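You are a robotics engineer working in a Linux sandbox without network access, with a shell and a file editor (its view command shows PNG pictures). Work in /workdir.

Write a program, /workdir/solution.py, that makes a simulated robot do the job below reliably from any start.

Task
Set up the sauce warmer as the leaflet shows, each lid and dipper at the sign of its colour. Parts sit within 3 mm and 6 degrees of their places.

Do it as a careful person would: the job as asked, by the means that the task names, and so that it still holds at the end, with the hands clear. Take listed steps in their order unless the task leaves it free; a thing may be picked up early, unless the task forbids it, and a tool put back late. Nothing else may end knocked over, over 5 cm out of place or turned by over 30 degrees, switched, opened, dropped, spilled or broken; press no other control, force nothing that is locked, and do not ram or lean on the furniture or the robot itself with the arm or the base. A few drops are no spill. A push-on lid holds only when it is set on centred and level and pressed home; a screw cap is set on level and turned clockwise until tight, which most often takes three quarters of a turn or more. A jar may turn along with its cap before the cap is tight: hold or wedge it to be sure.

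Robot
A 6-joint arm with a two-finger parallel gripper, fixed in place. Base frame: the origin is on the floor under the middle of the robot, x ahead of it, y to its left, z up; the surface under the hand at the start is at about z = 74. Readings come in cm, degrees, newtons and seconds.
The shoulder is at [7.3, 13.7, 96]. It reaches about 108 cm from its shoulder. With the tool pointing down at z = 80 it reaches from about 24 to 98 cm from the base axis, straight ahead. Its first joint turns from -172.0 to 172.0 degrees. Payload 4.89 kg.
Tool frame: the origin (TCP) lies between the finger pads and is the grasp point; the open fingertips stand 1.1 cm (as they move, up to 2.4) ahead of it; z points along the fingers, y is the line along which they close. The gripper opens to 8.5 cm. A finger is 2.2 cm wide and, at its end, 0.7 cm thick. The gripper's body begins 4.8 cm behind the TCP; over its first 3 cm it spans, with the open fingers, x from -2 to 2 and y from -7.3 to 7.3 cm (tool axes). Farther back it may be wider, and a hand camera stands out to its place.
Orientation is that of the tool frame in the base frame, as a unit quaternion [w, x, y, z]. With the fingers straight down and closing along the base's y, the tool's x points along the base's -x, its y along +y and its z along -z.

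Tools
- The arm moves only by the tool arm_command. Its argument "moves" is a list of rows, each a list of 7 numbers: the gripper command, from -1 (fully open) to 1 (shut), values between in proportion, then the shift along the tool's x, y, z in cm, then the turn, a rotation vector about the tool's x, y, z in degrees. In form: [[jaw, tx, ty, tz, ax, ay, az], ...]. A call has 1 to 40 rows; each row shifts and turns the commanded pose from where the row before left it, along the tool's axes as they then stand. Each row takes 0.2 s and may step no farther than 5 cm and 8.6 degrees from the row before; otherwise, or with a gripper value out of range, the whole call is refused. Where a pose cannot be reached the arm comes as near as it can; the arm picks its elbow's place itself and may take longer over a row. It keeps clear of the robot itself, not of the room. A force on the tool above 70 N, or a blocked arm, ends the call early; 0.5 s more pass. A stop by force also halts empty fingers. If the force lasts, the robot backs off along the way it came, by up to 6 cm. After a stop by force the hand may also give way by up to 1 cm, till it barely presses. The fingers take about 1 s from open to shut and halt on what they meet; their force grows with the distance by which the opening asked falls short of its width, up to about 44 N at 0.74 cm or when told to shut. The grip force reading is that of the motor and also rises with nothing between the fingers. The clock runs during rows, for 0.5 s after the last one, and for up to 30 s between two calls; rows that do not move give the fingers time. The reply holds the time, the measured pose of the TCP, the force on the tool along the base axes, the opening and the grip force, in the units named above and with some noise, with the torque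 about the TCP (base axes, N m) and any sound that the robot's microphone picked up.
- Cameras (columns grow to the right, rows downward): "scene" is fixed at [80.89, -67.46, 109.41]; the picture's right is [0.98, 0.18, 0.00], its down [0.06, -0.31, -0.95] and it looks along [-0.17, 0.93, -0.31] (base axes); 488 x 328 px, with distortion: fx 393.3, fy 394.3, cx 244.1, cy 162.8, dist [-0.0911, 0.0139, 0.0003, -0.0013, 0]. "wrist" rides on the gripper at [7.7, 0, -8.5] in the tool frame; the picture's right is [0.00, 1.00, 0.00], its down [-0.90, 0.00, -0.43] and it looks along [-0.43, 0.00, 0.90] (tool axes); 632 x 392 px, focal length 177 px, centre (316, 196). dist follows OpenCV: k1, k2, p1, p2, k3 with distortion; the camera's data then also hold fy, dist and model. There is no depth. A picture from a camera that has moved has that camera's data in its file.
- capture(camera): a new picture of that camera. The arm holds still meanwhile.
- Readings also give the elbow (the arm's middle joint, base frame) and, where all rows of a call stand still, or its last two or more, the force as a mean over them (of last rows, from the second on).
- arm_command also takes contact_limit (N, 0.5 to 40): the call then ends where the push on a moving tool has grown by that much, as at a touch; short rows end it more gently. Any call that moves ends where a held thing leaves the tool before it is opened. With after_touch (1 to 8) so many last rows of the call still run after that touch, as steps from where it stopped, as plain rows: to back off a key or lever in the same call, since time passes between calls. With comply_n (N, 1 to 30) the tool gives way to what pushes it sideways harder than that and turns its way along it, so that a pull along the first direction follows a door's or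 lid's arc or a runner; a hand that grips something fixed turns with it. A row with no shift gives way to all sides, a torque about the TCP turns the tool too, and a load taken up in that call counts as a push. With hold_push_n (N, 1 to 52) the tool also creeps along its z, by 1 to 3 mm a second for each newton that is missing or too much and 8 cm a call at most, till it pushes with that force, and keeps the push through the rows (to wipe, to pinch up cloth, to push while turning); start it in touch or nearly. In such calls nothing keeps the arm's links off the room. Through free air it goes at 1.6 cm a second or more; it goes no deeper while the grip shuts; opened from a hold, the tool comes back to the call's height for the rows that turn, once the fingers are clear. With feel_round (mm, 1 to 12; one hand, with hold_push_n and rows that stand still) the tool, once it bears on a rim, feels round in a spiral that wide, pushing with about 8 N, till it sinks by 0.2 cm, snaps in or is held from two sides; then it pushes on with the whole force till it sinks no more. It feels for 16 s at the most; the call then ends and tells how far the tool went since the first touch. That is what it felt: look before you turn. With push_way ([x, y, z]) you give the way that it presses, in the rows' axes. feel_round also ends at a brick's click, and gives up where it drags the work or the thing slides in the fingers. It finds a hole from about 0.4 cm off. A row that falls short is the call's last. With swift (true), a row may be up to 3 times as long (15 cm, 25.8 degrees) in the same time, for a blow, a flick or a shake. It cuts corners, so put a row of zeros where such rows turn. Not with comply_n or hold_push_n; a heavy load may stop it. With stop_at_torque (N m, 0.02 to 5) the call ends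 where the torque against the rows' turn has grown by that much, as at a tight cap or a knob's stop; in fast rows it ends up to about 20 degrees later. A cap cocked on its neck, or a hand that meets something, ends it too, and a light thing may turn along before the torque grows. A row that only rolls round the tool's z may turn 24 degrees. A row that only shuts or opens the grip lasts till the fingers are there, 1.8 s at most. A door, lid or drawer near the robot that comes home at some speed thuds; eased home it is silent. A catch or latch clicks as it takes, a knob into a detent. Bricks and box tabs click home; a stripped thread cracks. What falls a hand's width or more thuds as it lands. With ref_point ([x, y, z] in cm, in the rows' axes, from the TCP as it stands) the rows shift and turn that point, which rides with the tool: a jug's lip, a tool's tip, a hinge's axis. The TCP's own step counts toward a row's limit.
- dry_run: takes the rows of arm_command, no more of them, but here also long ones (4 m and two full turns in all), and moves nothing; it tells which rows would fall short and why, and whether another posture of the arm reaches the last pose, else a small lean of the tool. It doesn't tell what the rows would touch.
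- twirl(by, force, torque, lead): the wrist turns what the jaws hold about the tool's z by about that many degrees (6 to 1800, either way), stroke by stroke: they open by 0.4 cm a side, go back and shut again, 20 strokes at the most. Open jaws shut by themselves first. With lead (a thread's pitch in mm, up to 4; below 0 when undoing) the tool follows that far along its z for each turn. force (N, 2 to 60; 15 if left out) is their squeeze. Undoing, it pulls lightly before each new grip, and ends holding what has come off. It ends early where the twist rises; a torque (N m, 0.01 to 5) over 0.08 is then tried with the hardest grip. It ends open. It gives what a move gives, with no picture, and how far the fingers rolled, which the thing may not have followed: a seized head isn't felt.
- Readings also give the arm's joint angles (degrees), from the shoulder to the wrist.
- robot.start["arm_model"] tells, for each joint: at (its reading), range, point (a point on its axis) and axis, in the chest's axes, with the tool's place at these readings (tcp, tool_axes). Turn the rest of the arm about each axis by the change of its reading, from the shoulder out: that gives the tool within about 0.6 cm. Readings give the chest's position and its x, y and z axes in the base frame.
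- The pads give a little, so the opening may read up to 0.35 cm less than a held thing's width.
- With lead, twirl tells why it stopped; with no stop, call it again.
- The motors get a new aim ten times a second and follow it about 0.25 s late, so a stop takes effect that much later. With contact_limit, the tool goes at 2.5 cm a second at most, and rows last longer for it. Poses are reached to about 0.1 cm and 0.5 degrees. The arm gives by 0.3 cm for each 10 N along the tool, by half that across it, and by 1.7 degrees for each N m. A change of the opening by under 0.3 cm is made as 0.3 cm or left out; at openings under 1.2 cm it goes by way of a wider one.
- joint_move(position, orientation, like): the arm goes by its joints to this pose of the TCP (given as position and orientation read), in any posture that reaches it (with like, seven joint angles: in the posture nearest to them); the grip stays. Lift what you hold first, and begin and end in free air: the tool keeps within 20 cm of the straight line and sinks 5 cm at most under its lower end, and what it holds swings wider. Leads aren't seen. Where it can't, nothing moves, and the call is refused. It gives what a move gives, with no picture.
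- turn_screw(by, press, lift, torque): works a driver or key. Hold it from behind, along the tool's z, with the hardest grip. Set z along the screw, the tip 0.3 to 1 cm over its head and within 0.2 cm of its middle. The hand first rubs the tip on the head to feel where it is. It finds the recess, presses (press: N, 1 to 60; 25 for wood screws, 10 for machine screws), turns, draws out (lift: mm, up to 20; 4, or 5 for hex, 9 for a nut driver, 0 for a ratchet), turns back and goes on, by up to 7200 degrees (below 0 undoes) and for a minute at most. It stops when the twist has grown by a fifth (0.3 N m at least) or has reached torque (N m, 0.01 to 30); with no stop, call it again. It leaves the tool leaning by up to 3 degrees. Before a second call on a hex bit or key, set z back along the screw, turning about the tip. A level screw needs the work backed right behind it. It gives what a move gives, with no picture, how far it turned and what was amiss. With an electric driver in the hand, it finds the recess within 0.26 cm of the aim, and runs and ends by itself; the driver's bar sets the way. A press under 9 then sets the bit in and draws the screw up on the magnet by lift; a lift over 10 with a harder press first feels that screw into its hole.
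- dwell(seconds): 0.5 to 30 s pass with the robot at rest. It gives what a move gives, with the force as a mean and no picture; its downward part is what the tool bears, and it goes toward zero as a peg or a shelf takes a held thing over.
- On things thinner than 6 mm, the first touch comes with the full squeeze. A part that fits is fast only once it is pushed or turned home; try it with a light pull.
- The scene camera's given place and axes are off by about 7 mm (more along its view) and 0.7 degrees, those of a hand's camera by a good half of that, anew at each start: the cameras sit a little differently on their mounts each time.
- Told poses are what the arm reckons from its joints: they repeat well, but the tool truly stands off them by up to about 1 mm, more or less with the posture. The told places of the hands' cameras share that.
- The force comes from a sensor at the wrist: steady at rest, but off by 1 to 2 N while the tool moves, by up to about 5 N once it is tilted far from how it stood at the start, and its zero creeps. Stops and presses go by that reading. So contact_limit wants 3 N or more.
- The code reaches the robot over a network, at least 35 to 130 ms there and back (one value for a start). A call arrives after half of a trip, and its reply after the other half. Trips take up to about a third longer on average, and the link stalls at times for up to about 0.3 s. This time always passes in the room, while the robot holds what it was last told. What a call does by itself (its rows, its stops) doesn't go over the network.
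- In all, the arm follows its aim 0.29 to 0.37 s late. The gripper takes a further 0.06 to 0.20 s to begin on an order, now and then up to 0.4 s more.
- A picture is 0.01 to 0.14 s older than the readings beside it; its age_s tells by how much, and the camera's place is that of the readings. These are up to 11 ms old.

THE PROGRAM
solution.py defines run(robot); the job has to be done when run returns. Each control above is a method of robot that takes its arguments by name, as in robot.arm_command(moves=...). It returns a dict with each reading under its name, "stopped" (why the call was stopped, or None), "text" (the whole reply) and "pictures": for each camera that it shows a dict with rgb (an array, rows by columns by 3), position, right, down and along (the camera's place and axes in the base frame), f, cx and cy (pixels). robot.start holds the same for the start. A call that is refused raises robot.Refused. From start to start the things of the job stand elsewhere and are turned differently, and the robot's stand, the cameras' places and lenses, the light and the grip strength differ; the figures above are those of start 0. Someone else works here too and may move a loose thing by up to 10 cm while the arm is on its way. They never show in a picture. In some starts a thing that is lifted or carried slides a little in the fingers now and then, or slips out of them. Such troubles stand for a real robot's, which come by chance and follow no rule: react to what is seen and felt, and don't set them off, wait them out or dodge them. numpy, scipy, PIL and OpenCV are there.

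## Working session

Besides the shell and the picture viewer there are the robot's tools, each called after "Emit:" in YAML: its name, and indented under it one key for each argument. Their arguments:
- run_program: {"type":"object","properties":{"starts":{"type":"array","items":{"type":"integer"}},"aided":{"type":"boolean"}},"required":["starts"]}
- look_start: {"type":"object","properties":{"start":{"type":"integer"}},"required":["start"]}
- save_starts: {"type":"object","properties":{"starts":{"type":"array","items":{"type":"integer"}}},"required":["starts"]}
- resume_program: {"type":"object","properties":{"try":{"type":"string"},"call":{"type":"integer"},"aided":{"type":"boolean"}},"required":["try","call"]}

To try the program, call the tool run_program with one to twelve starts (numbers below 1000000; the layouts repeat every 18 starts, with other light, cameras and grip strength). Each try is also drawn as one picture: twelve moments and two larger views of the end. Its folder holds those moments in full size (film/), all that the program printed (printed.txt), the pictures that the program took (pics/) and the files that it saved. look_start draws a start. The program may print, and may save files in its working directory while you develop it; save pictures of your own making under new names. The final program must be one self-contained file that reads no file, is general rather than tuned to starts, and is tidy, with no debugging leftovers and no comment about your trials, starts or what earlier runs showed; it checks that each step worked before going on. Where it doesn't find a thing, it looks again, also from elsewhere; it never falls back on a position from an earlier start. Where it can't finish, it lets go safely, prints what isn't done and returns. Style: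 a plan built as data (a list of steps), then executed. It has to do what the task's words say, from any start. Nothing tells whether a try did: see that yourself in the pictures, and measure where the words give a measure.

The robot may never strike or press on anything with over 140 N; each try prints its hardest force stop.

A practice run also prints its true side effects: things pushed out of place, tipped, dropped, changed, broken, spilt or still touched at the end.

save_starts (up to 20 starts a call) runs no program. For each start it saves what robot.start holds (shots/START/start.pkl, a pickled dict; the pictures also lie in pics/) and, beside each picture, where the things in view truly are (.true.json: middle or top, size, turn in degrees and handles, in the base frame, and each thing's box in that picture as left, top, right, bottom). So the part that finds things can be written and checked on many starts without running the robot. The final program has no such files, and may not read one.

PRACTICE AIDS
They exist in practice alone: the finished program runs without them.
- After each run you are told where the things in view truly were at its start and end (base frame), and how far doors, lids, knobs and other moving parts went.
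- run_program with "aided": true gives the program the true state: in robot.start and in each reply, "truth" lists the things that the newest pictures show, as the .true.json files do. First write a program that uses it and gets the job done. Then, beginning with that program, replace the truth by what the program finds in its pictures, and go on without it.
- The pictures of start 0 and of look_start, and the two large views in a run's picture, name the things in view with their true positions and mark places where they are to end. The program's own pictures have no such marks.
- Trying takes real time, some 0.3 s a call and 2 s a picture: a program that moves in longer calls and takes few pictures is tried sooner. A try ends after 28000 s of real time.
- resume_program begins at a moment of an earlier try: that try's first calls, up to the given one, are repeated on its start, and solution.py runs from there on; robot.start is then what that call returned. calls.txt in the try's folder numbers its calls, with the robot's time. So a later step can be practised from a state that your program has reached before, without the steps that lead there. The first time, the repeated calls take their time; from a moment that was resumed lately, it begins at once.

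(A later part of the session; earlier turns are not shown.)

```bash
cd /workdir; cat src/c_*.py src/d_*.py src/e_*.py
```

```text
# ----------------------------------------------------------------------------------- gripper

FULL_OPENING = 8.5
CAMERA_IN_TOOL = shift(7.65, 0, -8.6) @ spin(-25.46 * Y) @ spin(90 * Z)


def fingertip(opening):
    """How far ahead of the TCP the fingertips stand."""
    return np.sqrt(5.715 ** 2 - (opening / 2 - 0.6) ** 2) - 3.265


def finger_blocks(opening):
    """The fingers, their links and the palm as convex blocks: (outline in y and z, half of x)."""
    y, z = opening / 2, fingertip(opening)
    elbow = (6.4 + 0.17 * y, -6.0 - 0.7 * y)
    right = [([(y, z), (y + 0.75, z), (y + 0.75, z - 3.8), (y, z - 3.8)], 1.1),
             ([(y + 0.7, z - 0.6), (y + 1.4, z - 0.8), (y + 1.45, z - 4.4), (y + 0.7, z - 4.4)], 1.0),
             ([(y + 0.1, z - 3.9), (y + 1.5, z - 3.8), (y + 1.5, z - 5.0), (1.9, -8.6), (0.6, -7.8),
               (y + 0.1, z - 4.6)], 1.95),
             ([(y + 1.4, z - 4.2), (y + 3.0, z - 4.2), (y + 3.45, z - 4.8), elbow,
               (elbow[0] - 0.6, elbow[1] - 1.2), (3.0, -9.8), (y + 1.4, z - 5.4)], 1.4)]
    left = [([(-a, b) for a, b in outline], half) for outline, half in right]
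    palm = [(1.6, -4.9), (3.0, -6.0), (4.3, -9.0), (3.8, -10.5)]
    return right + left + [(palm + [(-a, b) for a, b in palm[::-1]], 1.9)]


@functools.cache
def hand_shape(opening):
    """The gripper roughly, for what it hides from its own camera."""
    tip = fingertip(opening)
    return blocks((0, 0, 3.9, 13, -10, -4.9),
                  *[(0, y, 2.2, 1.4, tip - 4, tip) for y in either_way(opening / 2 + 0.7)],
                  *[(0, y, 3.9, 3.3, -5, tip - 3.9) for y in either_way(opening / 2 + 1.7)])


@functools.cache
def hand_balls(opening):
    """Small balls all over the gripper, its camera and the wrist: rows of x, y, z and radius."""
    balls = []
    for outline, half in finger_blocks(opening):
        fine = half < 1.2
        step, radius = (0.55, 0.0) if fine else (1.2, 0.2)
        rim = np.vstack([np.vstack([a, spaced(a, b, step)])
                         for a, b in itertools.pairwise(outline + outline[:1])])
        sides = np.linspace(-half, half, 3)
        balls += [(x, y, z, radius) for x in sides for y, z in rim]
        balls += [(x, *np.mean(outline, axis=0), radius) for x in sides]
    balls += [(0, 0, z, 4.0) for z in (-14, -17, -20)] + [(x, y, -11, 0.8) for x, y, _ in 3.2 * ring(12)]
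    balls += [(-4.3, y, z, 1.3) for y in (-0.9, 0.9) for z in (-9.6, -11.4)]
    balls += [(8.4, 0, -10.2, 2.1), (6.5, 0, -11.5, 1.5), (4.5, 0, -12.5, 1.5)]
    return np.array(balls)


# ------------------------------------------------------------------------------------ vision

def ramp(values, zero, one):
    return np.clip((values - zero) / (one - zero), 0, 1)


def sample(image, pixels):
    """Interpolated values of an image at an array of pixels of shape (n, m, 2)."""
    return cv2.remap(image, pixels.astype(np.float32), None, cv2.INTER_LINEAR,
                     borderMode=cv2.BORDER_REPLICATE)


class Mount:
    """How the hand camera truly sits, as a pose in the frame of the camera as it is told."""

    def __init__(self):
        self.pose = np.eye(4)


class View:
    """One picture of the hand camera."""

    def __init__(self, picture, opening, mount):
        self.rgb, self.mount = picture["rgb"], mount
        self.focal, self.centre = picture["f"], np.array([picture["cx"], picture["cy"]]) - 0.5
        self.told = shift(picture["position"])
        axes = np.c_[picture["right"], picture["down"], picture["along"]]
        self.told[:3, :3] = Rotation.from_matrix(axes).as_matrix()
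        self.free = self.mask_gripper(opening)
        self.carried = []       # the (shape, pose) in the fingers, which hides things in this view alone

    def mask_gripper(self, opening):
        mask = np.zeros(self.rgb.shape[:2], np.uint8)
        to_camera = inverse(CAMERA_IN_TOOL @ self.mount.pose)
        for outline, half in finger_blocks(opening):
            corners = moved(to_camera, [(x, y, z) for y, z in outline for x in (-half, half)])
            pixels = corners[:, :2] / np.maximum(corners[:, 2:], 0.5) * self.focal + self.centre
            cv2.fillConvexPoly(mask, cv2.convexHull(np.int32(pixels.round())), 1)
        mask[[0, -1]] = mask[:, [0, -1]] = 1
        return ndimage.distance_transform_edt(mask == 0).astype(np.float32)

    @property
    def camera(self):
        return self.told @ self.mount.pose

    @property
    def eye(self):
        return self.camera[:3, 3]

    def tones(self):
        """The picture, smoothed, with edges in shade about as strong as edges in light."""
        smooth = cv2.GaussianBlur(self.rgb.astype(np.float32), (0, 0), 0.55)
        return np.log(smooth + 0.25 * np.median(smooth))

    @property
    def hsv(self):
        """Hue, saturation and brightness, without the cast that shows on the grey gripper."""
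        gripper = self.rgb[ndimage.binary_erosion(self.free == 0, iterations=8)].mean(0)
        balanced = np.float32(self.rgb * (gripper[1] / gripper / 255))
        return cv2.cvtColor(cv2.GaussianBlur(balanced, (0, 0), 0.7), cv2.COLOR_RGB2HSV)

    def colours(self):
        """For each colour, how well each pixel fits it."""
        hue, strength, light = cv2.split(self.hsv)

        def hued(middle, half):
            return ramp(abs(wrapped(hue - middle)), half + 5, half) * ramp(light, 0.06, 0.12)
        grey = ramp(strength, 0.27, 0.17)
        return {"red": hued(3, 13) * ramp(strength, 0.42, 0.55),
                "green": hued(118, 30) * ramp(strength, 0.22, 0.35),
                "yellow": hued(45, 7) * ramp(strength, 0.52, 0.64),
                "wood": hued(39, 7) * ramp(strength, 0.18, 0.26),
                "grey": grey, "white": grey * ramp(light / np.median(light), 0.9, 1.25)}

    def project(self, points):
        """Pixels and depths of points."""
        local = moved(inverse(self.camera), points)
        depth = np.maximum(local[..., 2], 0.01)
        return local[..., :2] / depth[..., None] * self.focal + self.centre, depth

    def directions(self, points, tangents):
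        """The pixels of edge points, and the ways along and across their edges in the picture."""
        pixels = self.project(points)[0]
        along = unit(self.project(points + 0.05 * tangents)[0] - pixels)
        return pixels, along, np.c_[-along[:, 1], along[:, 0]]

    def shows(self, pixels, margin=0):
        """Which pixels lie in the picture and off the gripper."""
        column = np.clip(pixels[..., 0].round(), 0, self.free.shape[1] - 1).astype(int)
        row = np.clip(pixels[..., 1].round(), 0, self.free.shape[0] - 1).astype(int)
        return self.free[row, column] > margin

    def sees(self, points, bodies):
        """Which points are in the picture and not behind any of the (shape, pose) bodies."""
        seen, eye = self.shows(self.project(points)[0]), self.eye
        ways = unit(points - eye)
        for shape, pose in [*bodies, *self.carried]:
            to_body = moved(pose, shape.middle) - eye
            near = seen & (norm(np.cross(ways, to_body)) < shape.radius)
            if near.any():
                to_shape = inverse(pose)
                seen[near] = ~shape.hides(moved(to_shape, points[near]), moved(to_shape, eye))
        return seen

    def edges_of(self, shape, pose, others):
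        """The visible edge points of a shape and their tangents, in the shape's frame."""
        points, tangents = shape.edges_from(moved(inverse(pose), self.eye))
        placed, turned = moved(pose, points), tangents @ pose[:3, :3].T
        pixels, _, across = self.directions(placed, turned)
        keep = norm(np.cross(unit(placed - self.eye), turned)) > 0.25
        keep &= self.shows(pixels + 3 * across) & self.shows(pixels - 3 * across)
        keep[keep] = self.sees(placed[keep], [(shape, pose), *others])
        _, apart = np.unique(pixels[keep] // 1.5 @ (1, 1000), return_index=True)
        return points[keep][apart], tangents[keep][apart]

    def measure(self, points, tangents, reach):
        """Looks across modelled edges for the picture's edges, as far as reach pixels.

        Gives for each point the offset found in pixels, how clear the edge is (0 to 1), and how
        fast the point's pixel crosses the edge when the point shifts along the base axes.
        """
        (pixels, along, across), depth = self.directions(points, tangents), self.project(points)[1]
        steps = np.arange(-round(2 * reach) - 2, round(2 * reach) + 3) / 2
        lines = pixels[:, None] + steps[:, None] * across[:, None]
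        before, middle, after = (sample(self.tones, lines + side * along[:, None])
                                 for side in (-1.2, 0, 1.2))
        profile = (before + middle + after) / 3
        slope = norm(profile[:, 2:] - profile[:, :-2])
        drift = norm(after - before)[:, 1:-1] / 2.4
        steps = steps[1:-1]
        peak = (slope[:, 1:-1] >= slope[:, 2:]) & (slope[:, 1:-1] > slope[:, :-2])
        clear = ramp(slope, 0.02, 0.1) * ramp(drift / (slope + 1e-6), 0.55, 0.25)
        merit = peak * (clear * np.sqrt(slope) * np.exp(-(steps / reach) ** 2))[:, 1:-1]
        rows, best = np.arange(len(points)), merit.argmax(1) + 1
        a, b, c = (slope[rows, best + k] for k in (-1, 0, 1))
        offset = steps[best] + 0.25 * np.clip((a - c) / np.minimum(a - 2 * b + c, -1e-9), -1, 1)
        rate = np.c_[across * self.focal, -(across * (pixels - self.centre)).sum(1)] / depth[:, None]
        return offset, clear[rows, best] * (merit.max(1) > 0), rate @ self.camera[:3, :3].T


def edge_equations(view, shape, pose, edges, reach):
    """Weighted equations for a small shift and turn of a shape about its middle, from one view."""
    points = moved(pose, edges[0])
    offset, clear, rate = view.measure(points, edges[1] @ pose[:3, :3].T, reach)
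    weight = np.sqrt(clear / (1 + (offset / (0.4 * reach)) ** 2))
    rate = rate * weight[:, None]
    arms = points - moved(pose, shape.middle)
    return np.c_[rate, np.radians(np.cross(arms, rate))], offset * weight, points


SURE = 0.33         # from this support on, a thing counts as found


def fit(shape, pose, views, others=(), give=(1, 1, 1, 10, 10, 10), reaches=(4, 3, 2, 1.5, 1.2),
        axes=np.eye(3)):
    """The pose near the given one at which the shape's edges meet those of the pictures.

    give tells how far it may be expected to shift and turn along and about the axes.
    """
    frame = np.kron(np.eye(2), axes)
    stiffness = frame @ np.diag(1 / np.square(give, dtype=float)) @ frame.T
    total = np.zeros(6)
    for reach in reaches:
        edges = [view.edges_of(shape, pose, others) for view in views]
        for _ in range(3):
            matrix, vector = stiffness.copy(), -stiffness @ total
            for view, seen in zip(views, edges):
                if len(seen[0]):
                    rows, offsets, _ = edge_equations(view, shape, pose, seen, reach)
                    matrix += rows.T @ rows / reach
                    vector += rows.T @ offsets / reach
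            step = np.linalg.solve(matrix, vector)
            total += step
            pose = nudged(pose, step[:3], step[3:], moved(pose, shape.middle))
    return pose


@dataclass(frozen=True)
class Match:
    """How well pictures bear out a shape at a pose: its edges and its colours, each from 0 to 1."""
    pose: np.ndarray
    edges: float
    colours: float
    shown: float        # how much of it the pictures would show, all added up

    @property
    def support(self):
        return self.edges * self.colours


def match(shape, pose, views, others=()):
    met, count, agreed = 0.0, 0, {colour: [] for colour in shape.patches}
    for view in views:
        points, tangents = view.edges_of(shape, pose, others)
        if len(points):
            offset, clear, _ = view.measure(moved(pose, points), tangents @ pose[:3, :3].T, 1.5)
            met += (clear * ramp(abs(offset), 1.4, 0.6)).sum()
            count += len(points)
        for colour, patch in shape.patches.items():
            patch = moved(pose, patch)
            patch = patch[view.sees(patch, others)]
            if len(patch):
                agreed[colour] += list(sample(view.colours[colour], view.project(patch)[0][None])[0])
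    coloured = min((np.mean(values) for values in agreed.values() if values), default=1.0)
    return Match(pose, met / (count + 10), ramp(coloured, 0.15, 0.65), count / len(shape.points))


def slide(shape, pose, view, tool):
    """Of all poses that a slide between the finger pads can give, the one with the strongest edges."""
    points, tangents = view.edges_of(shape, pose, ())
    some = slice(None, None, len(points) // 60 + 1)
    points, tangents = moved(pose, points[some]), tangents[some] @ pose[:3, :3].T
    across = view.directions(points, tangents)[2] / 2
    offsets = np.mgrid[-1.2:1.21:0.06, 0:1, -1.2:1.51:0.1].reshape(3, -1).T @ tool[:3, :3].T
    best = (-np.inf, pose)
    for turn in np.arange(-24, 24.1, 0.75) if len(points) else ():
        turned = nudged(np.eye(4), turn=turn * tool[:3, 1], about=tool[:3, 3])
        pixels, _ = view.project(moved(turned, points) + offsets[:, None])
        slope = norm(sample(view.tones, pixels + across) - sample(view.tones, pixels - across))
        merit = np.where(view.shows(pixels), np.tanh(slope / 0.15), 0.3).mean(1)
        merit -= 0.07 * np.hypot(norm(offsets) / 0.5, turn / 5) ** 0.7 + 0.2 * np.maximum(offsets[:, 2], 0)
        if merit.max() > best[0]:
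            best = merit.max(), shift(offsets[merit.argmax()]) @ turned @ pose
    return best[1]


def calibrate(mount, shape, pose, views):
    """Finds how the camera sits on the hand from views of one shape; gives the shape's pose."""
    stiffness = np.diag(1 / np.square([3, 3, 3, 1, 1, 10] + [0.5] * 6))
    for reach in (7, 6, 5, 4, 3, 2, 1.5, 1.2, 1.2):
        edges = [view.edges_of(shape, pose, ()) for view in views]
        for _ in range(4):
            matrix, vector = stiffness.copy(), np.zeros(12)
            for view, seen in zip(views, edges):
                rows, offsets, points = edge_equations(view, shape, pose, seen, reach)
                axes, rate = view.camera[:3, :3], rows[:, :3]
                rows = np.c_[rows, -rate @ axes, -np.radians(np.cross(points - view.eye, rate)) @ axes]
                matrix += rows.T @ rows
                vector += rows.T @ offsets
            step = np.linalg.solve(matrix, vector)
            pose = nudged(pose, step[:3], step[3:6], moved(pose, shape.middle))
            mount.pose = mount.pose @ shift(step[6:9]) @ spin(step[9:])
    return pose


class Sweep:
    """Level slices through a region, each holding the edges and colours that views see there.

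    Only what truly lies in a slice falls on the same cells from all views, so sliding a shape's
    level edges over the slices finds it without a first guess.
    """

    def __init__(self, views, frame, low, high, cell=0.25):
        self.views, self.frame, self.cell = views, frame, cell
        x, y = np.meshgrid(*[np.arange(a, b, cell) for a, b in zip(low, high)])
        self.grid, self.slices = np.dstack([x, y, 0 * x]), {}

    def slice(self, level):
        if level not in self.slices:
            points = np.float32(moved(self.frame, self.grid + 2 * level * self.cell * Z))
            sums, weights = {}, 0.03
            for view in self.views:
                pixels, _ = view.project(points)
                ways = points - view.eye
                nearness = 120 * self.cell * ways[..., 2] / (ways ** 2).sum(-1)
                weight = np.float32(view.shows(pixels, 4) * np.square(nearness ** 2))
                tones = sample(view.tones, pixels)
                dx, dy = (cv2.Sobel(tones, -1, *order, scale=1 / 8) for order in ((1, 0), (0, 1)))
                xx, yy, xy = (np.einsum("ijk,ijk->ij", a, b) for a, b in ((dx, dx), (dy, dy), (dx, dy)))
                layers = {name: sample(image, pixels) for name, image in view.colours.items()}
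                layers.update(cos=(xx - yy) / (xx + yy + 0.003), sin=2 * xy / (xx + yy + 0.003))
                for name, layer in layers.items():
                    sums[name] = sums.get(name, 0) + layer * weight
                weights += weight
            self.slices[level] = {name: cv2.GaussianBlur(layer / weights, (0, 0), 0.6)
                                  for name, layer in sums.items()}
        return self.slices[level]

    def gather(self, name, points, weights, window):
        """For each cell of a window, the weighted mean of a layer at points laid out from it."""
        (top, bottom), (left, right) = window
        total = np.zeros((bottom - top, right - left), np.float32)
        for (x, y, level), weight in zip(np.rint(points / self.cell / (1, 1, 2)).astype(int), weights):
            row, column = max(top + y, 0), max(left + x, 0)
            part = self.slice(level)[name][row:max(bottom + y, 0), column:max(right + x, 0)]
            total[row - top - y:, column - left - x:][:len(part), :part.shape[1]] += float(weight) * part
        return total / len(points)

    def score(self, shape, lie, allowed):
        """The score at each allowed cell for a shape that lies in a given way over it."""
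        whole = [(0, size) for size in allowed.shape]
        score = allowed * np.min([self.gather(colour, moved(lie, patch), np.ones(len(patch)), whole)
                                  for colour, patch in shape.patches.items()], axis=0)
        score *= score > 0.2
        if score.any():
            window = [(cells.min(), cells.max() + 1) for cells in np.nonzero(score)]
            eye = moved(inverse(lie), 500 * Z)
            points, tangents = shape.edges_from(eye)
            tangents = tangents @ lie[:3, :3].T
            keep = np.flatnonzero((abs(tangents[:, 2]) < 0.7) & ~shape.hides(points, eye))
            keep = keep[::len(keep) // 200 + 1]
            points, doubled = moved(lie, points[keep]), 2 * np.arctan2(tangents[keep, 1], tangents[keep, 0])
            score[tuple(slice(*span) for span in window)] *= (
                0.15 - self.gather("cos", points, np.cos(doubled), window)
                - self.gather("sin", points, np.sin(doubled), window))
        return score

    def guesses(self, shape, lies, count, taken=()):
        """The likeliest poses of a shape whose middle is not over a (shape, pose) body in taken."""
        allowed = np.ones(self.grid.shape[:2], bool)
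        for body, pose in taken:
            local = moved(inverse(pose) @ self.frame, self.grid)
            if abs(pose[2, 2]) > 0.7:
                allowed &= ((local < body.bounds[0]) | (local > body.bounds[1]))[..., :2].any(-1)
        best, which = np.zeros(allowed.shape, np.float32), np.zeros(allowed.shape, int)
        for index, lie in enumerate(lies):
            score = self.score(shape, lie, allowed)
            which[score > best] = index
            best = np.maximum(best, score)
        rows, columns = np.nonzero((best == ndimage.maximum_filter(best, 7)) & (best > 0.04))
        around = cv2.dilate(best, np.uint8(abs(np.hypot(*np.mgrid[-5:6, -5:6]) - 4.5) < 0.6))
        order = np.argsort((0.85 * around - best)[rows, columns])[:count]       # peaks before ridges
        return [self.frame @ shift(self.grid[row, column]) @ lies[which[row, column]]
                for row, column in zip(rows[order], columns[order])]


def ways_to_lie(kind, turn, height):
    """Poses of a part at rest, headed every way, with its coloured spot over the origin."""
    shape, pose = kind.shape, spin(turn)
    spot = moved(pose, next(iter(shape.patches.values()))).mean(0)
    points = moved(pose, shape.outline)
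    pose = shift(-spot[0], -spot[1], height - points[:, 2].min()) @ pose
    upright = abs(pose[2, 2]) > 0.999
    if kind.symmetry == 0:
        turns = [0] if upright else np.arange(0, 360, 30 if pose[2, 2] > 0.9 else 15)
    else:
        step = min(15, 40 / norm((points - spot)[:, :2]).max())
        turns = np.arange(0, 360 / kind.symmetry if upright else 360, max(step, 3))
    return [spin(angle * Z) @ pose for angle in turns]


def overlaps(shape, pose, others, taken, depth=0.25):
    """Whether a shape reaches into one of the other (shape, pose) bodies, or lies within a taken one."""
    def inside(point, body):
        return (np.minimum(point - body.bounds[0], body.bounds[1] - point) > -0.3).all()
    return (any(body.distance(moved(inverse(at) @ pose, shape.outline)).min() < -depth for body, at in others)
            or any(inside(moved(inverse(at) @ pose, shape.middle), body) for body, at in taken))


def fitted(shape, guess, views, others=(), **options):
    return match(shape, fit(shape, guess, views, others, **options), views, others)


def search(sweep, kind, rests, count, others, taken, along=()):
    """The matches of up to count parts of a kind that lie in one of the rests, the best first.

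    The other bodies may hide a part, as may those along with it, whose poses are in its frame.
    """
    shape, candidates, found = kind.shape, [], []
    for turn, heights in rests:
        lies = [lie for height in heights for lie in ways_to_lie(kind, turn, height)]
        for guess in sweep.guesses(shape, lies, count + 2, taken):
            if not overlaps(shape, guess, others, taken, depth=0.25 * len(heights)):
                hiding = [*others, *((body, guess @ at) for body, at in along)]
                candidates.append(fitted(shape, guess, sweep.views, hiding,
                                         give=(1, 1, 0.2 * len(heights), 8, 8, 8)))
    for candidate in sorted(candidates, key=lambda candidate: -candidate.support):
        chosen = [(shape, other.pose) for other in found]
        if (len(found) < count and candidate.support > SURE and candidate.shown > 0.3
                and not overlaps(shape, candidate.pose, [*others, *chosen], [*taken, *chosen], depth=0.4)):
            found.append(candidate)
    return found


def right_way_up(pose, views):
    """The pose of a sign, turned about its face if need be so that its word is in the upper half."""
    turned = pose @ shift(0, 0, SIGN_HEIGHT) @ spin(180 * Y)
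    band = np.mgrid[-2:2.01:0.1, 0:1, 2.6:3.51:0.15].reshape(3, -1).T

    def lettering(pose):
        pixels = [view.project(moved(pose, band))[0] for view in views]
        return np.median([sample(view.tones, at[None])[0].std(0).sum() for view, at in zip(views, pixels)])
    return max(pose, turned, key=lettering)
```

```bash
cd /workdir; cat src/f_*.py src/g_*.py
```

```text
# --------------------------------------------------------------------------------------- arm

class Trouble(Exception):
    """Something did not go as planned; the step may be tried again."""


class BadHold(Trouble):
    """The part in the hand has to be put down and taken anew."""


class Missing(Trouble):
    """Things are not where they were thought to be."""

    def __init__(self, things, reason=None):
        super().__init__(reason or "not where it was: " + ", ".join(thing.kind.name for thing in things))
        self.things = things


def tool_pose(position, yaw, lean=(0, 0, 0)):
    """The tool pointing down, its camera behind it as seen along yaw, then leaned by a turn."""
    return shift(position) @ spin(lean) @ spin(yaw * Z) @ spin(180 * Y)


def yaw_and_lean(pose):
    lean = swing(-Z, pose[:3, 2])
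    return heading(spin(-lean) @ pose @ spin(-180 * Y)), lean


def line(start, goal, step=3.0):
    """Poses along a straight move, a step apart at most."""
    offset, turn = goal[:3, 3] - start[:3, 3], spin_of(goal @ inverse(start))
    count = int(max(norm(offset) / step, norm(turn) / min(8.0, 4 * step))) + 1
    return [nudged(start, offset * k / count, turn * k / count) for k in range(1, count + 1)]


class Links:
    """The arm's inverse kinematics in the posture it starts in: elbow up, wrist outward."""

    MAST = (-5.0, -14.0)        # stands on the pedestal, behind the arm

    def __init__(self, start):
        model = start["arm_model"]
        point, axis = np.array(model["point"]) + start["chest position"], np.array(model["axis"])
        sideways, tcp = axis[1], np.add(model["tcp"], start["chest position"])

        def in_plane(vector):
            return norm(vector - sideways * (vector @ sideways))
        self.shoulder = point[0]
        self.upper, self.fore = in_plane(point[3] - point[1]), in_plane(point[4] - point[3])
        self.offset = (point[5] - point[0]) @ sideways
        self.hand = (tcp - point[5]) @ axis[6]
        self.knuckle = in_plane(tcp - self.hand * axis[6] - point[5])

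    def solve(self, pose):
        """For a tool pose: room left to the arm's limits, last joint angle, points along the arm."""
        along = pose[:3, 2]
        wrist = pose[:3, 3] - self.hand * along - self.shoulder
        turn = np.arctan2(wrist[1], wrist[0]) - np.arcsin(min(1, self.offset / np.hypot(*wrist[:2])))
        out, sideways = np.array([np.cos(turn), np.sin(turn), 0]), np.array([-np.sin(turn), np.cos(turn), 0])
        back = unit(cross(sideways, along))
        joint = wrist + self.knuckle * back
        forearm_end = joint - self.offset * sideways
        span = norm(forearm_end)
        roll = np.degrees(np.arctan2(cross(back, pose[:3, 0]) @ along, back @ pose[:3, 0]))
        foot = (self.upper ** 2 - self.fore ** 2 + span ** 2) / (2 * span)
        elbow = unit(forearm_end) * foot + cross(unit(forearm_end), sideways) * np.sqrt(
            max(self.upper ** 2 - foot ** 2, 0))
        points = self.shoulder + [wrist, (wrist + joint) / 2, joint, (joint + forearm_end) / 2,
                                  *(forearm_end + np.outer(np.arange(6) / 5, elbow - forearm_end))]
        room = min(self.upper + self.fore - 1.0 - span, span - 14.5, forearm_end @ out - 5.0,
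                   (168 - abs(roll)) / 3, (60 - abs(angle_between(sideways, along) - 90)) / 3,
                   norm(points[:, :2] - self.MAST).min() - 10.0)
        return room, roll, points


class Arm:
    """The robot's controls in terms of poses, and its latest readings."""

    def __init__(self, robot):
        self.robot, self.links, self.mount = robot, Links(robot.start), Mount()
        self.jaw = -1.0
        self.note(robot.start)

    def note(self, reply):
        w, x, y, z = reply["orientation"]
        self.pose = shift(reply["position"])
        self.pose[:3, :3] = Rotation.from_quat([x, y, z, w]).as_matrix()
        self.opening, self.force = reply["gripper_width"], np.array(reply["ft_force"])
        self.stopped = reply["stopped"]

    def rows(self, poses):
        steps = [inverse(a) @ b for a, b in itertools.pairwise([self.pose, *poses])]
        return [[self.jaw, *step[:3, 3].tolist(), *spin_of(step).tolist()] for step in steps]

    def can_follow(self, poses):
        some = poses[::-(len(poses) // 40 + 1)][::-1]
        return "fall short" not in self.robot.dry_run(moves=self.rows(some))["text"]

    def follow(self, poses, **options):
        """Goes through poses that lie a row apart. Tells whether it got through without a stop."""
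        rows = self.rows(poses)
        for first in range(0, len(rows), 40):
            self.note(self.robot.arm_command(moves=rows[first:first + 40], **options))
            if self.stopped:
                return False
        return True

    def glide(self, *legs, **options):
        """Goes straight from goal to goal, each given with its step. Tells whether it got through."""
        poses = [self.pose]
        for goal, step in legs:
            poses += [*line(poses[-1], goal, step), goal]
        return self.follow(poses[1:], **options)

    def settle(self, goal, points):
        """Goes to a pose near by, again and again till some points of the tool are well in line."""
        for _ in range(4):
            if norm((moved(self.pose, points) - moved(goal, points)) * (1, 1, 0.3)).max() < 0.06:
                break
            if not self.glide((goal, 0.5)):
                raise Trouble(f"the arm was stopped: {self.stopped}")

    def set_opening(self, opening):
        self.jaw = float(np.clip(1 - 2 * opening / FULL_OPENING, -1, 1))
        self.follow([self.pose, self.pose])

    def look(self):
        picture = self.robot.capture(camera="wrist")["pictures"]["wrist"]
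        return View(picture, self.opening, self.mount)


# ---------------------------------------------------------------------------------- planning

AMPLE = 3.0         # clearances beyond this are not told apart
BACK_OFF = 6.0      # from here, along its axis, the tool goes straight in to a grasp
HOVER = 1.0         # a part is lined up this far over the mouth of its seat
TOUCH = 0.4         # the fingertips feel their way down from this high
LINK_RADIUS = 6.0


@dataclass(eq=False)
class Thing:
    kind: Kind
    pose: np.ndarray
    place: np.ndarray = None        # where it sits in the frame of the warmer's base, once it does
    lost: bool = False              # it is no longer at its pose

    @property
    def middle(self):
        return moved(self.pose, self.kind.shape.middle)


@dataclass(frozen=True, eq=False)
class Transfer:
    """A part's pose and its goal, each turned as suits the grasp."""
    cost: float
    thing: Thing
    grasp: Grasp
    source: np.ndarray
    goal: np.ndarray


def raised(pose, by):
    return shift(0, 0, by) @ pose


def way_in(pose, grasp):
    """The corners of the tool's way to a grasp of a part at a pose."""
    tool = pose @ grasp.first
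    beside = tool @ shift(grasp.sidle, 0, 0)
    return [beside @ shift(0, 0, -BACK_OFF), beside, tool]


def way_out(pose, grasp):
    """The corners of the tool's way as it lifts a part."""
    if grasp.wedging:
        return [*(pose @ tool for tool in grasp.wedging[1:]), raised(pose @ grasp.tool, 5)]
    parts = np.arange(1, 7) / 6 if grasp.rearing else []
    arc = [nudged(pose, turn=part * swing(pose[:3, 2], Z)) @ grasp.tool for part in parts]
    return arc + [raised(arc[-1] if arc else pose @ grasp.tool, by) for by in (2, 4)]


def clearance(balls, bodies):
    """The least distance from balls (rows of x, y, z, radius) to (shape, pose) bodies."""
    least = AMPLE
    low, high = (balls[:, :3] - balls[:, 3:]).min(0), (balls[:, :3] + balls[:, 3:]).max(0)
    for shape, pose in bodies:
        middle = moved(pose, shape.middle)
        if norm(middle - np.clip(middle, low, high)) < shape.radius + least:
            local = (balls[:, :3] - pose[:3, 3]) @ pose[:3, :3]
            near = np.maximum(shape.bounds[0] - local, local - shape.bounds[1]).max(1) < least + balls[:, 3]
            if near.any():
                least = min(least, (shape.distance(local[near]) - balls[near, 3]).min())
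    return least


def risk(room):
    """The cost of working with some clearance."""
    return 5 * ramp(room, 1.3, 0) ** 2 if room > 0.12 else np.inf


def placed(balls, poses):
    return np.vstack([np.c_[moved(pose, balls[:, :3]), balls[:, 3]] for pose in poses])


class World:
    """What stands where, and the grasps and routes that keep clear of it."""

    def __init__(self, links):
        self.links, self.things, self.stands = links, [], {}
        self.board = shift(0, 0, TABLE_HEIGHT + BOARD_THICKNESS)
        self.furniture = []
        self.load = self.grasp = None       # the thing in the hand, which is not among the things
        self.pedestal = blocks((0, 0, 34, 27, 0, 80), (6, 0, 17, 17, 80, 104))

    def bodies(self, *but):
        return [(thing.kind.shape, thing.pose) for thing in self.things
                if thing not in but and not thing.lost] + [*self.stands.values()]

    def obstacles(self, *but):
        """All that the hand could hit; the robot's own pedestal comes last."""
        return [*self.bodies(*but), *((shape, self.board) for shape in self.furniture),
                (self.pedestal, np.eye(4))]

    @property
    def carried(self):
        """The shape in the hand and its pose in the tool's frame, if there is one."""
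        return self.load and (self.load.kind.shape, inverse(self.grasp.tool))

    def riders(self, thing):
        """The things that go along when one moves."""
        return [other for other in self.things if thing.kind.name == "base" and other.place is not None]

    def relocate(self, thing, pose):
        change = pose @ inverse(thing.pose)
        for other in [thing, *self.riders(thing)]:
            other.pose = change @ other.pose
        if thing.kind.name == "leaflet":
            self.stands[thing] = thing.kind.stand, pose

    def hand_clearance(self, poses, opening, bodies, load=None):
        """The clearance of the hand, of a (shape, pose) load in it and of the arm at tool poses."""
        solved = [self.links.solve(pose) for pose in poses]
        if min(room for room, _, _ in solved) < 0:
            return -1.0
        balls = hand_balls(round(opening, 1))
        if load:
            balls = np.vstack([balls, np.insert(moved(load[1], load[0].outline), 3, 0.1, axis=1)])
        links = np.insert(np.vstack([points for _, _, points in solved]), 3, LINK_RADIUS, axis=1)
        return min(clearance(placed(balls, poses), bodies), clearance(links, bodies[:-1]))

    def hidden(self, thing, pose, grasp):
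        """How much of the lower end of a held part the hand and other things hide from the camera."""
        outline, tool = thing.kind.shape.outline, pose @ grasp.tool
        eye = moved(tool, CAMERA_IN_TOOL[:3, 3])
        points = moved(pose, outline[outline[:, 2] < 3.5][::3])
        hidden = np.zeros(len(points), bool)
        for shape, at in [(hand_shape(grasp.width), tool), *self.bodies(thing)]:
            if norm(moved(at, shape.middle) - pose[:3, 3]) < shape.radius + 15:
                hidden |= shape.hides(moved(inverse(at), points), moved(inverse(at), eye))
        return hidden.mean()

    def cheapest(self, poses, grasp, rate, near, limit):
        """(cost, pose) for the pose of a part at which a grasp is best, or None."""
        roll_now, ranked, best = self.links.solve(near)[1], [], None
        for pose in poses:
            tool = pose @ grasp.tool
            room, roll, _ = self.links.solve(tool)
            lean = angle_between(tool[:3, 2], -Z)
            if room > 0 and lean < 70:
                ranked.append((lean / 50 + ramp(room, 4, 0) + abs(roll - roll_now) / 500, pose))
        for cost, pose in sorted(ranked, key=lambda pair: pair[0]):
            if cost >= limit:
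                break
            cost += rate(pose)
            if cost < limit:
                limit, best = cost, (cost, pose)
        return best

    def pick_clearance(self, thing, grasp, pose):
        own, (far, beside, tool) = [(thing.kind.shape, pose)], way_in(pose, grasp)
        way = [tool, beside, beside @ shift(0, 0, -2), beside @ shift(0, 0, -4), far]
        if clearance(placed(hand_balls(round(grasp.opening, 1)), way), own) < min(
                0.15, (grasp.opening - grasp.width) / 4):
            return -1.0
        out, obstacles = way_out(pose, grasp), self.obstacles(thing)
        ways = [*way, raised(far, 3), raised(far, 7)], [*out, raised(out[-1], 3)]
        return min(self.hand_clearance([raised(tool, TOUCH * grasp.grounded) for tool in tools], opening, obstacles)
                   for tools, opening in zip(ways, (grasp.opening, grasp.width)))

    def place_clearance(self, thing, grasp, goal):
        tool = raised(goal @ grasp.tool, thing.kind.drop)
        way = [tool @ shift(0, 0, -by) for by in (0, 2, 4, BACK_OFF)] + [raised(tool, by) for by in (2, 5, 9)]
        allowance = 1.0 if thing.kind.drop else 0.0     # these fingertips end just over the plate
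        return min(self.hand_clearance(way[:1], grasp.opening, self.obstacles(thing)) * (1 + 5 * allowance),
                   self.hand_clearance(way[1:], grasp.opening, self.obstacles(thing)))

    def best_source(self, thing, grasp, near, limit):
        return self.cheapest(thing.kind.equivalents(thing.pose), grasp,
                             lambda pose: risk(self.pick_clearance(thing, grasp, pose)), near, limit)

    def best_goal(self, thing, grasp, goals, near, limit=np.inf):
        def rate(goal):
            cost = risk(self.place_clearance(thing, grasp, goal))
            return cost if cost > limit else cost + 4 * ramp(
                self.hidden(thing, raised(goal, thing.kind.entry + HOVER / 2), grasp), 0.35, 0.9)
        return self.cheapest(goals, grasp, rate, near, limit)

    def transfer(self, thing, goals, near, tried=()):
        """The best way to take a part to one of some poses, or None; tried grasps come last."""
        best, limit, lying = None, np.inf, abs(thing.pose[2, 2]) < 0.5
        costs = {grasp: grasp.cost + 1.5 * tried.count(grasp) for grasp in thing.kind.grasps
                 if lying or grasp.wedging or not grasp.grounded}
        for grasp, cost in sorted(costs.items(), key=lambda pair: pair[1]):
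            pick = cost < limit and self.best_source(thing, grasp, near, limit - cost)
            put = pick and self.best_goal(thing, grasp, goals, pick[1] @ grasp.tool, limit - cost - pick[0])
            if put:
                limit = cost + pick[0] + put[0]
                best = Transfer(limit, thing, grasp, pick[1], put[1])
        return best

    def free_spots(self, thing):
        """Places on the board with room round them, those in easy reach first."""
        spots, bodies = [], self.bodies(thing)
        for x, y in itertools.product(range(-36, 37, 3), range(-11, 12, 3)):
            spot = self.board @ shift(x, y, 0)
            room = min(11, *(shape.distance(moved(inverse(pose), [spot[:3, 3] + Z]))[0]
                             for shape, pose in bodies))
            reach = norm((spot[:3, 3] - self.links.shoulder)[:2])
            spots.append((abs(reach - 60) / 8 + abs(y) / 8 - room, spot))
        chosen = []
        for _, spot in sorted(spots, key=lambda pair: pair[0]):
            if len(chosen) < 3 and all(gap(spot, other)[0] > 10 for other in chosen):
                chosen.append(spot)
        return chosen

    def resting_poses(self, thing, turn, spot):
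        """Poses, headed every way, in which a part can lie at a spot without touching anything."""
        shape, pose = thing.kind.shape, spin(turn)
        pose = shift(-moved(pose, shape.middle) * (1, 1, 0) - moved(pose, shape.outline)[:, 2].min() * Z) @ pose
        poses = [spot @ spin(yaw * Z) @ pose for yaw in range(0, 360, 20)]
        return [pose for pose in poses
                if clearance(np.insert(moved(pose, shape.outline), 3, 0, axis=1), self.bodies(thing)) > 1.5
                and (abs(moved(inverse(self.board) @ pose, shape.outline)[:, :2]) < BOARD_SIZE / 2 - 1).all()]

    def detour(self, thing, near, tried=()):
        """A transfer to a free spot, where a part stands more upright or is easier to stand up."""
        kind, tilt, spots = thing.kind, angle_between(thing.pose[:3, 2], Z), self.free_spots(thing)
        better = [0 * X] + [turn for turn in kind.tumbles if 0 < norm(turn) < tilt - 45]
        for turn, spot in itertools.product(better if kind.steady else [], spots):
            transfer = self.transfer(thing, self.resting_poses(thing, turn, spot), near, tried)
            if transfer:
                return transfer
        as_it_lies = max(kind.tumbles, key=lambda turn: max(
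            spin(turn)[2, :3] @ pose[2, :3] for pose in kind.equivalents(thing.pose)))
        for spot in spots:
            upright, pose, onward = self.resting_poses(thing, 0 * X, spot)[::2], thing.pose, []
            for goal in self.resting_poses(thing, as_it_lies, spot)[::2]:
                thing.pose = goal
                onward += filter(None, [self.transfer(thing, upright, near)])
            thing.pose = pose
            onward.sort(key=lambda transfer: transfer.cost)
            for count in (2, len(onward)):
                transfer = self.transfer(thing, [then.source for then in onward[:count]], near, tried)
                if transfer:
                    return transfer
        return None

    def traverse(self, start, goal, curved):
        """Poses a row apart; the wrist turns the way in which its last joint has room."""
        ends = np.array([start[:3, 3], goal[:3, 3]]) - self.links.shoulder
        bearings, radii = np.degrees(np.arctan2(ends[:, 1], ends[:, 0])), norm(ends[:, :2])
        (yaw, lean), (last_yaw, last_lean) = yaw_and_lean(start), yaw_and_lean(goal)
        turn = bearings[1] - bearings[0] - (self.links.solve(goal)[1] - self.links.solve(start)[1])
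        turn += wrapped(last_yaw - yaw - turn)
        length = norm(ends[1] - ends[0]) * (1.3 if curved else 1)
        count = int(max(length / 3.5, (abs(turn) + norm(last_lean - lean)) / 7.5)) + 1
        poses = []
        for part in np.arange(1, count + 1) / count:
            mix = np.array([1 - part, part])
            at = moved(spin(mix @ bearings * Z), (mix @ radii, 0, mix @ ends[:, 2])) if curved else mix @ ends
            poses.append(tool_pose(at + self.links.shoulder, yaw + part * turn, mix @ [lean, last_lean]))
        return poses

    def above(self, pose, height):
        """A tool pose at a height: straight over one or, if that is out of reach, back along its axis."""
        rise = height - pose[2, 3]
        if self.links.solve(raised(pose, rise))[0] > 0:
            return raised(pose, rise)
        return pose @ shift(0, 0, rise / pose[2, 2])

    def routes(self, start, goal, opening, bodies, load=None):
        """Lists of poses that lead over everything to a goal; a load stays as low as is safe."""
        margin, floor = (2.0, min(start[2, 3], goal[2, 3])) if load else (2.5, max(start[2, 3], goal[2, 3]))

        def least_height(pose, low):
            return next((height for height in np.arange(low, floor + 38, 1.5) if self.hand_clearance(
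                [self.above(pose, height)], opening, bodies, load) > margin), np.inf)
        for rise, curved in itertools.product((0, 4, 9, 15, 22), (False, True)):
            poses = [start, *self.traverse(start, goal, curved)]
            lows = np.maximum(floor + rise, [start[2, 3], *[0] * (len(poses) - 2), goal[2, 3]])
            least = np.array([*map(least_height, poses, lows)])
            if np.isfinite(least).all():
                apart = abs(np.subtract.outer(*[np.arange(len(poses))] * 2))
                heights = (least - 2.5 * np.maximum(apart - 1, 0)).max(1)
                heights = np.minimum(np.maximum.accumulate(heights), np.maximum.accumulate(heights[::-1])[::-1])
                across = [*map(self.above, poses, heights)]
                across[1:] = [pose for a, b in itertools.pairwise(across) for pose in line(a, b, 4.6)]
                if all(self.hand_clearance(across[k:k + 4], opening, bodies, load) > 0.7 * margin
                       for k in range(0, len(across), 4)):
                    yield [*line(start, across[0]), *across, *line(across[-1], goal), goal]
```

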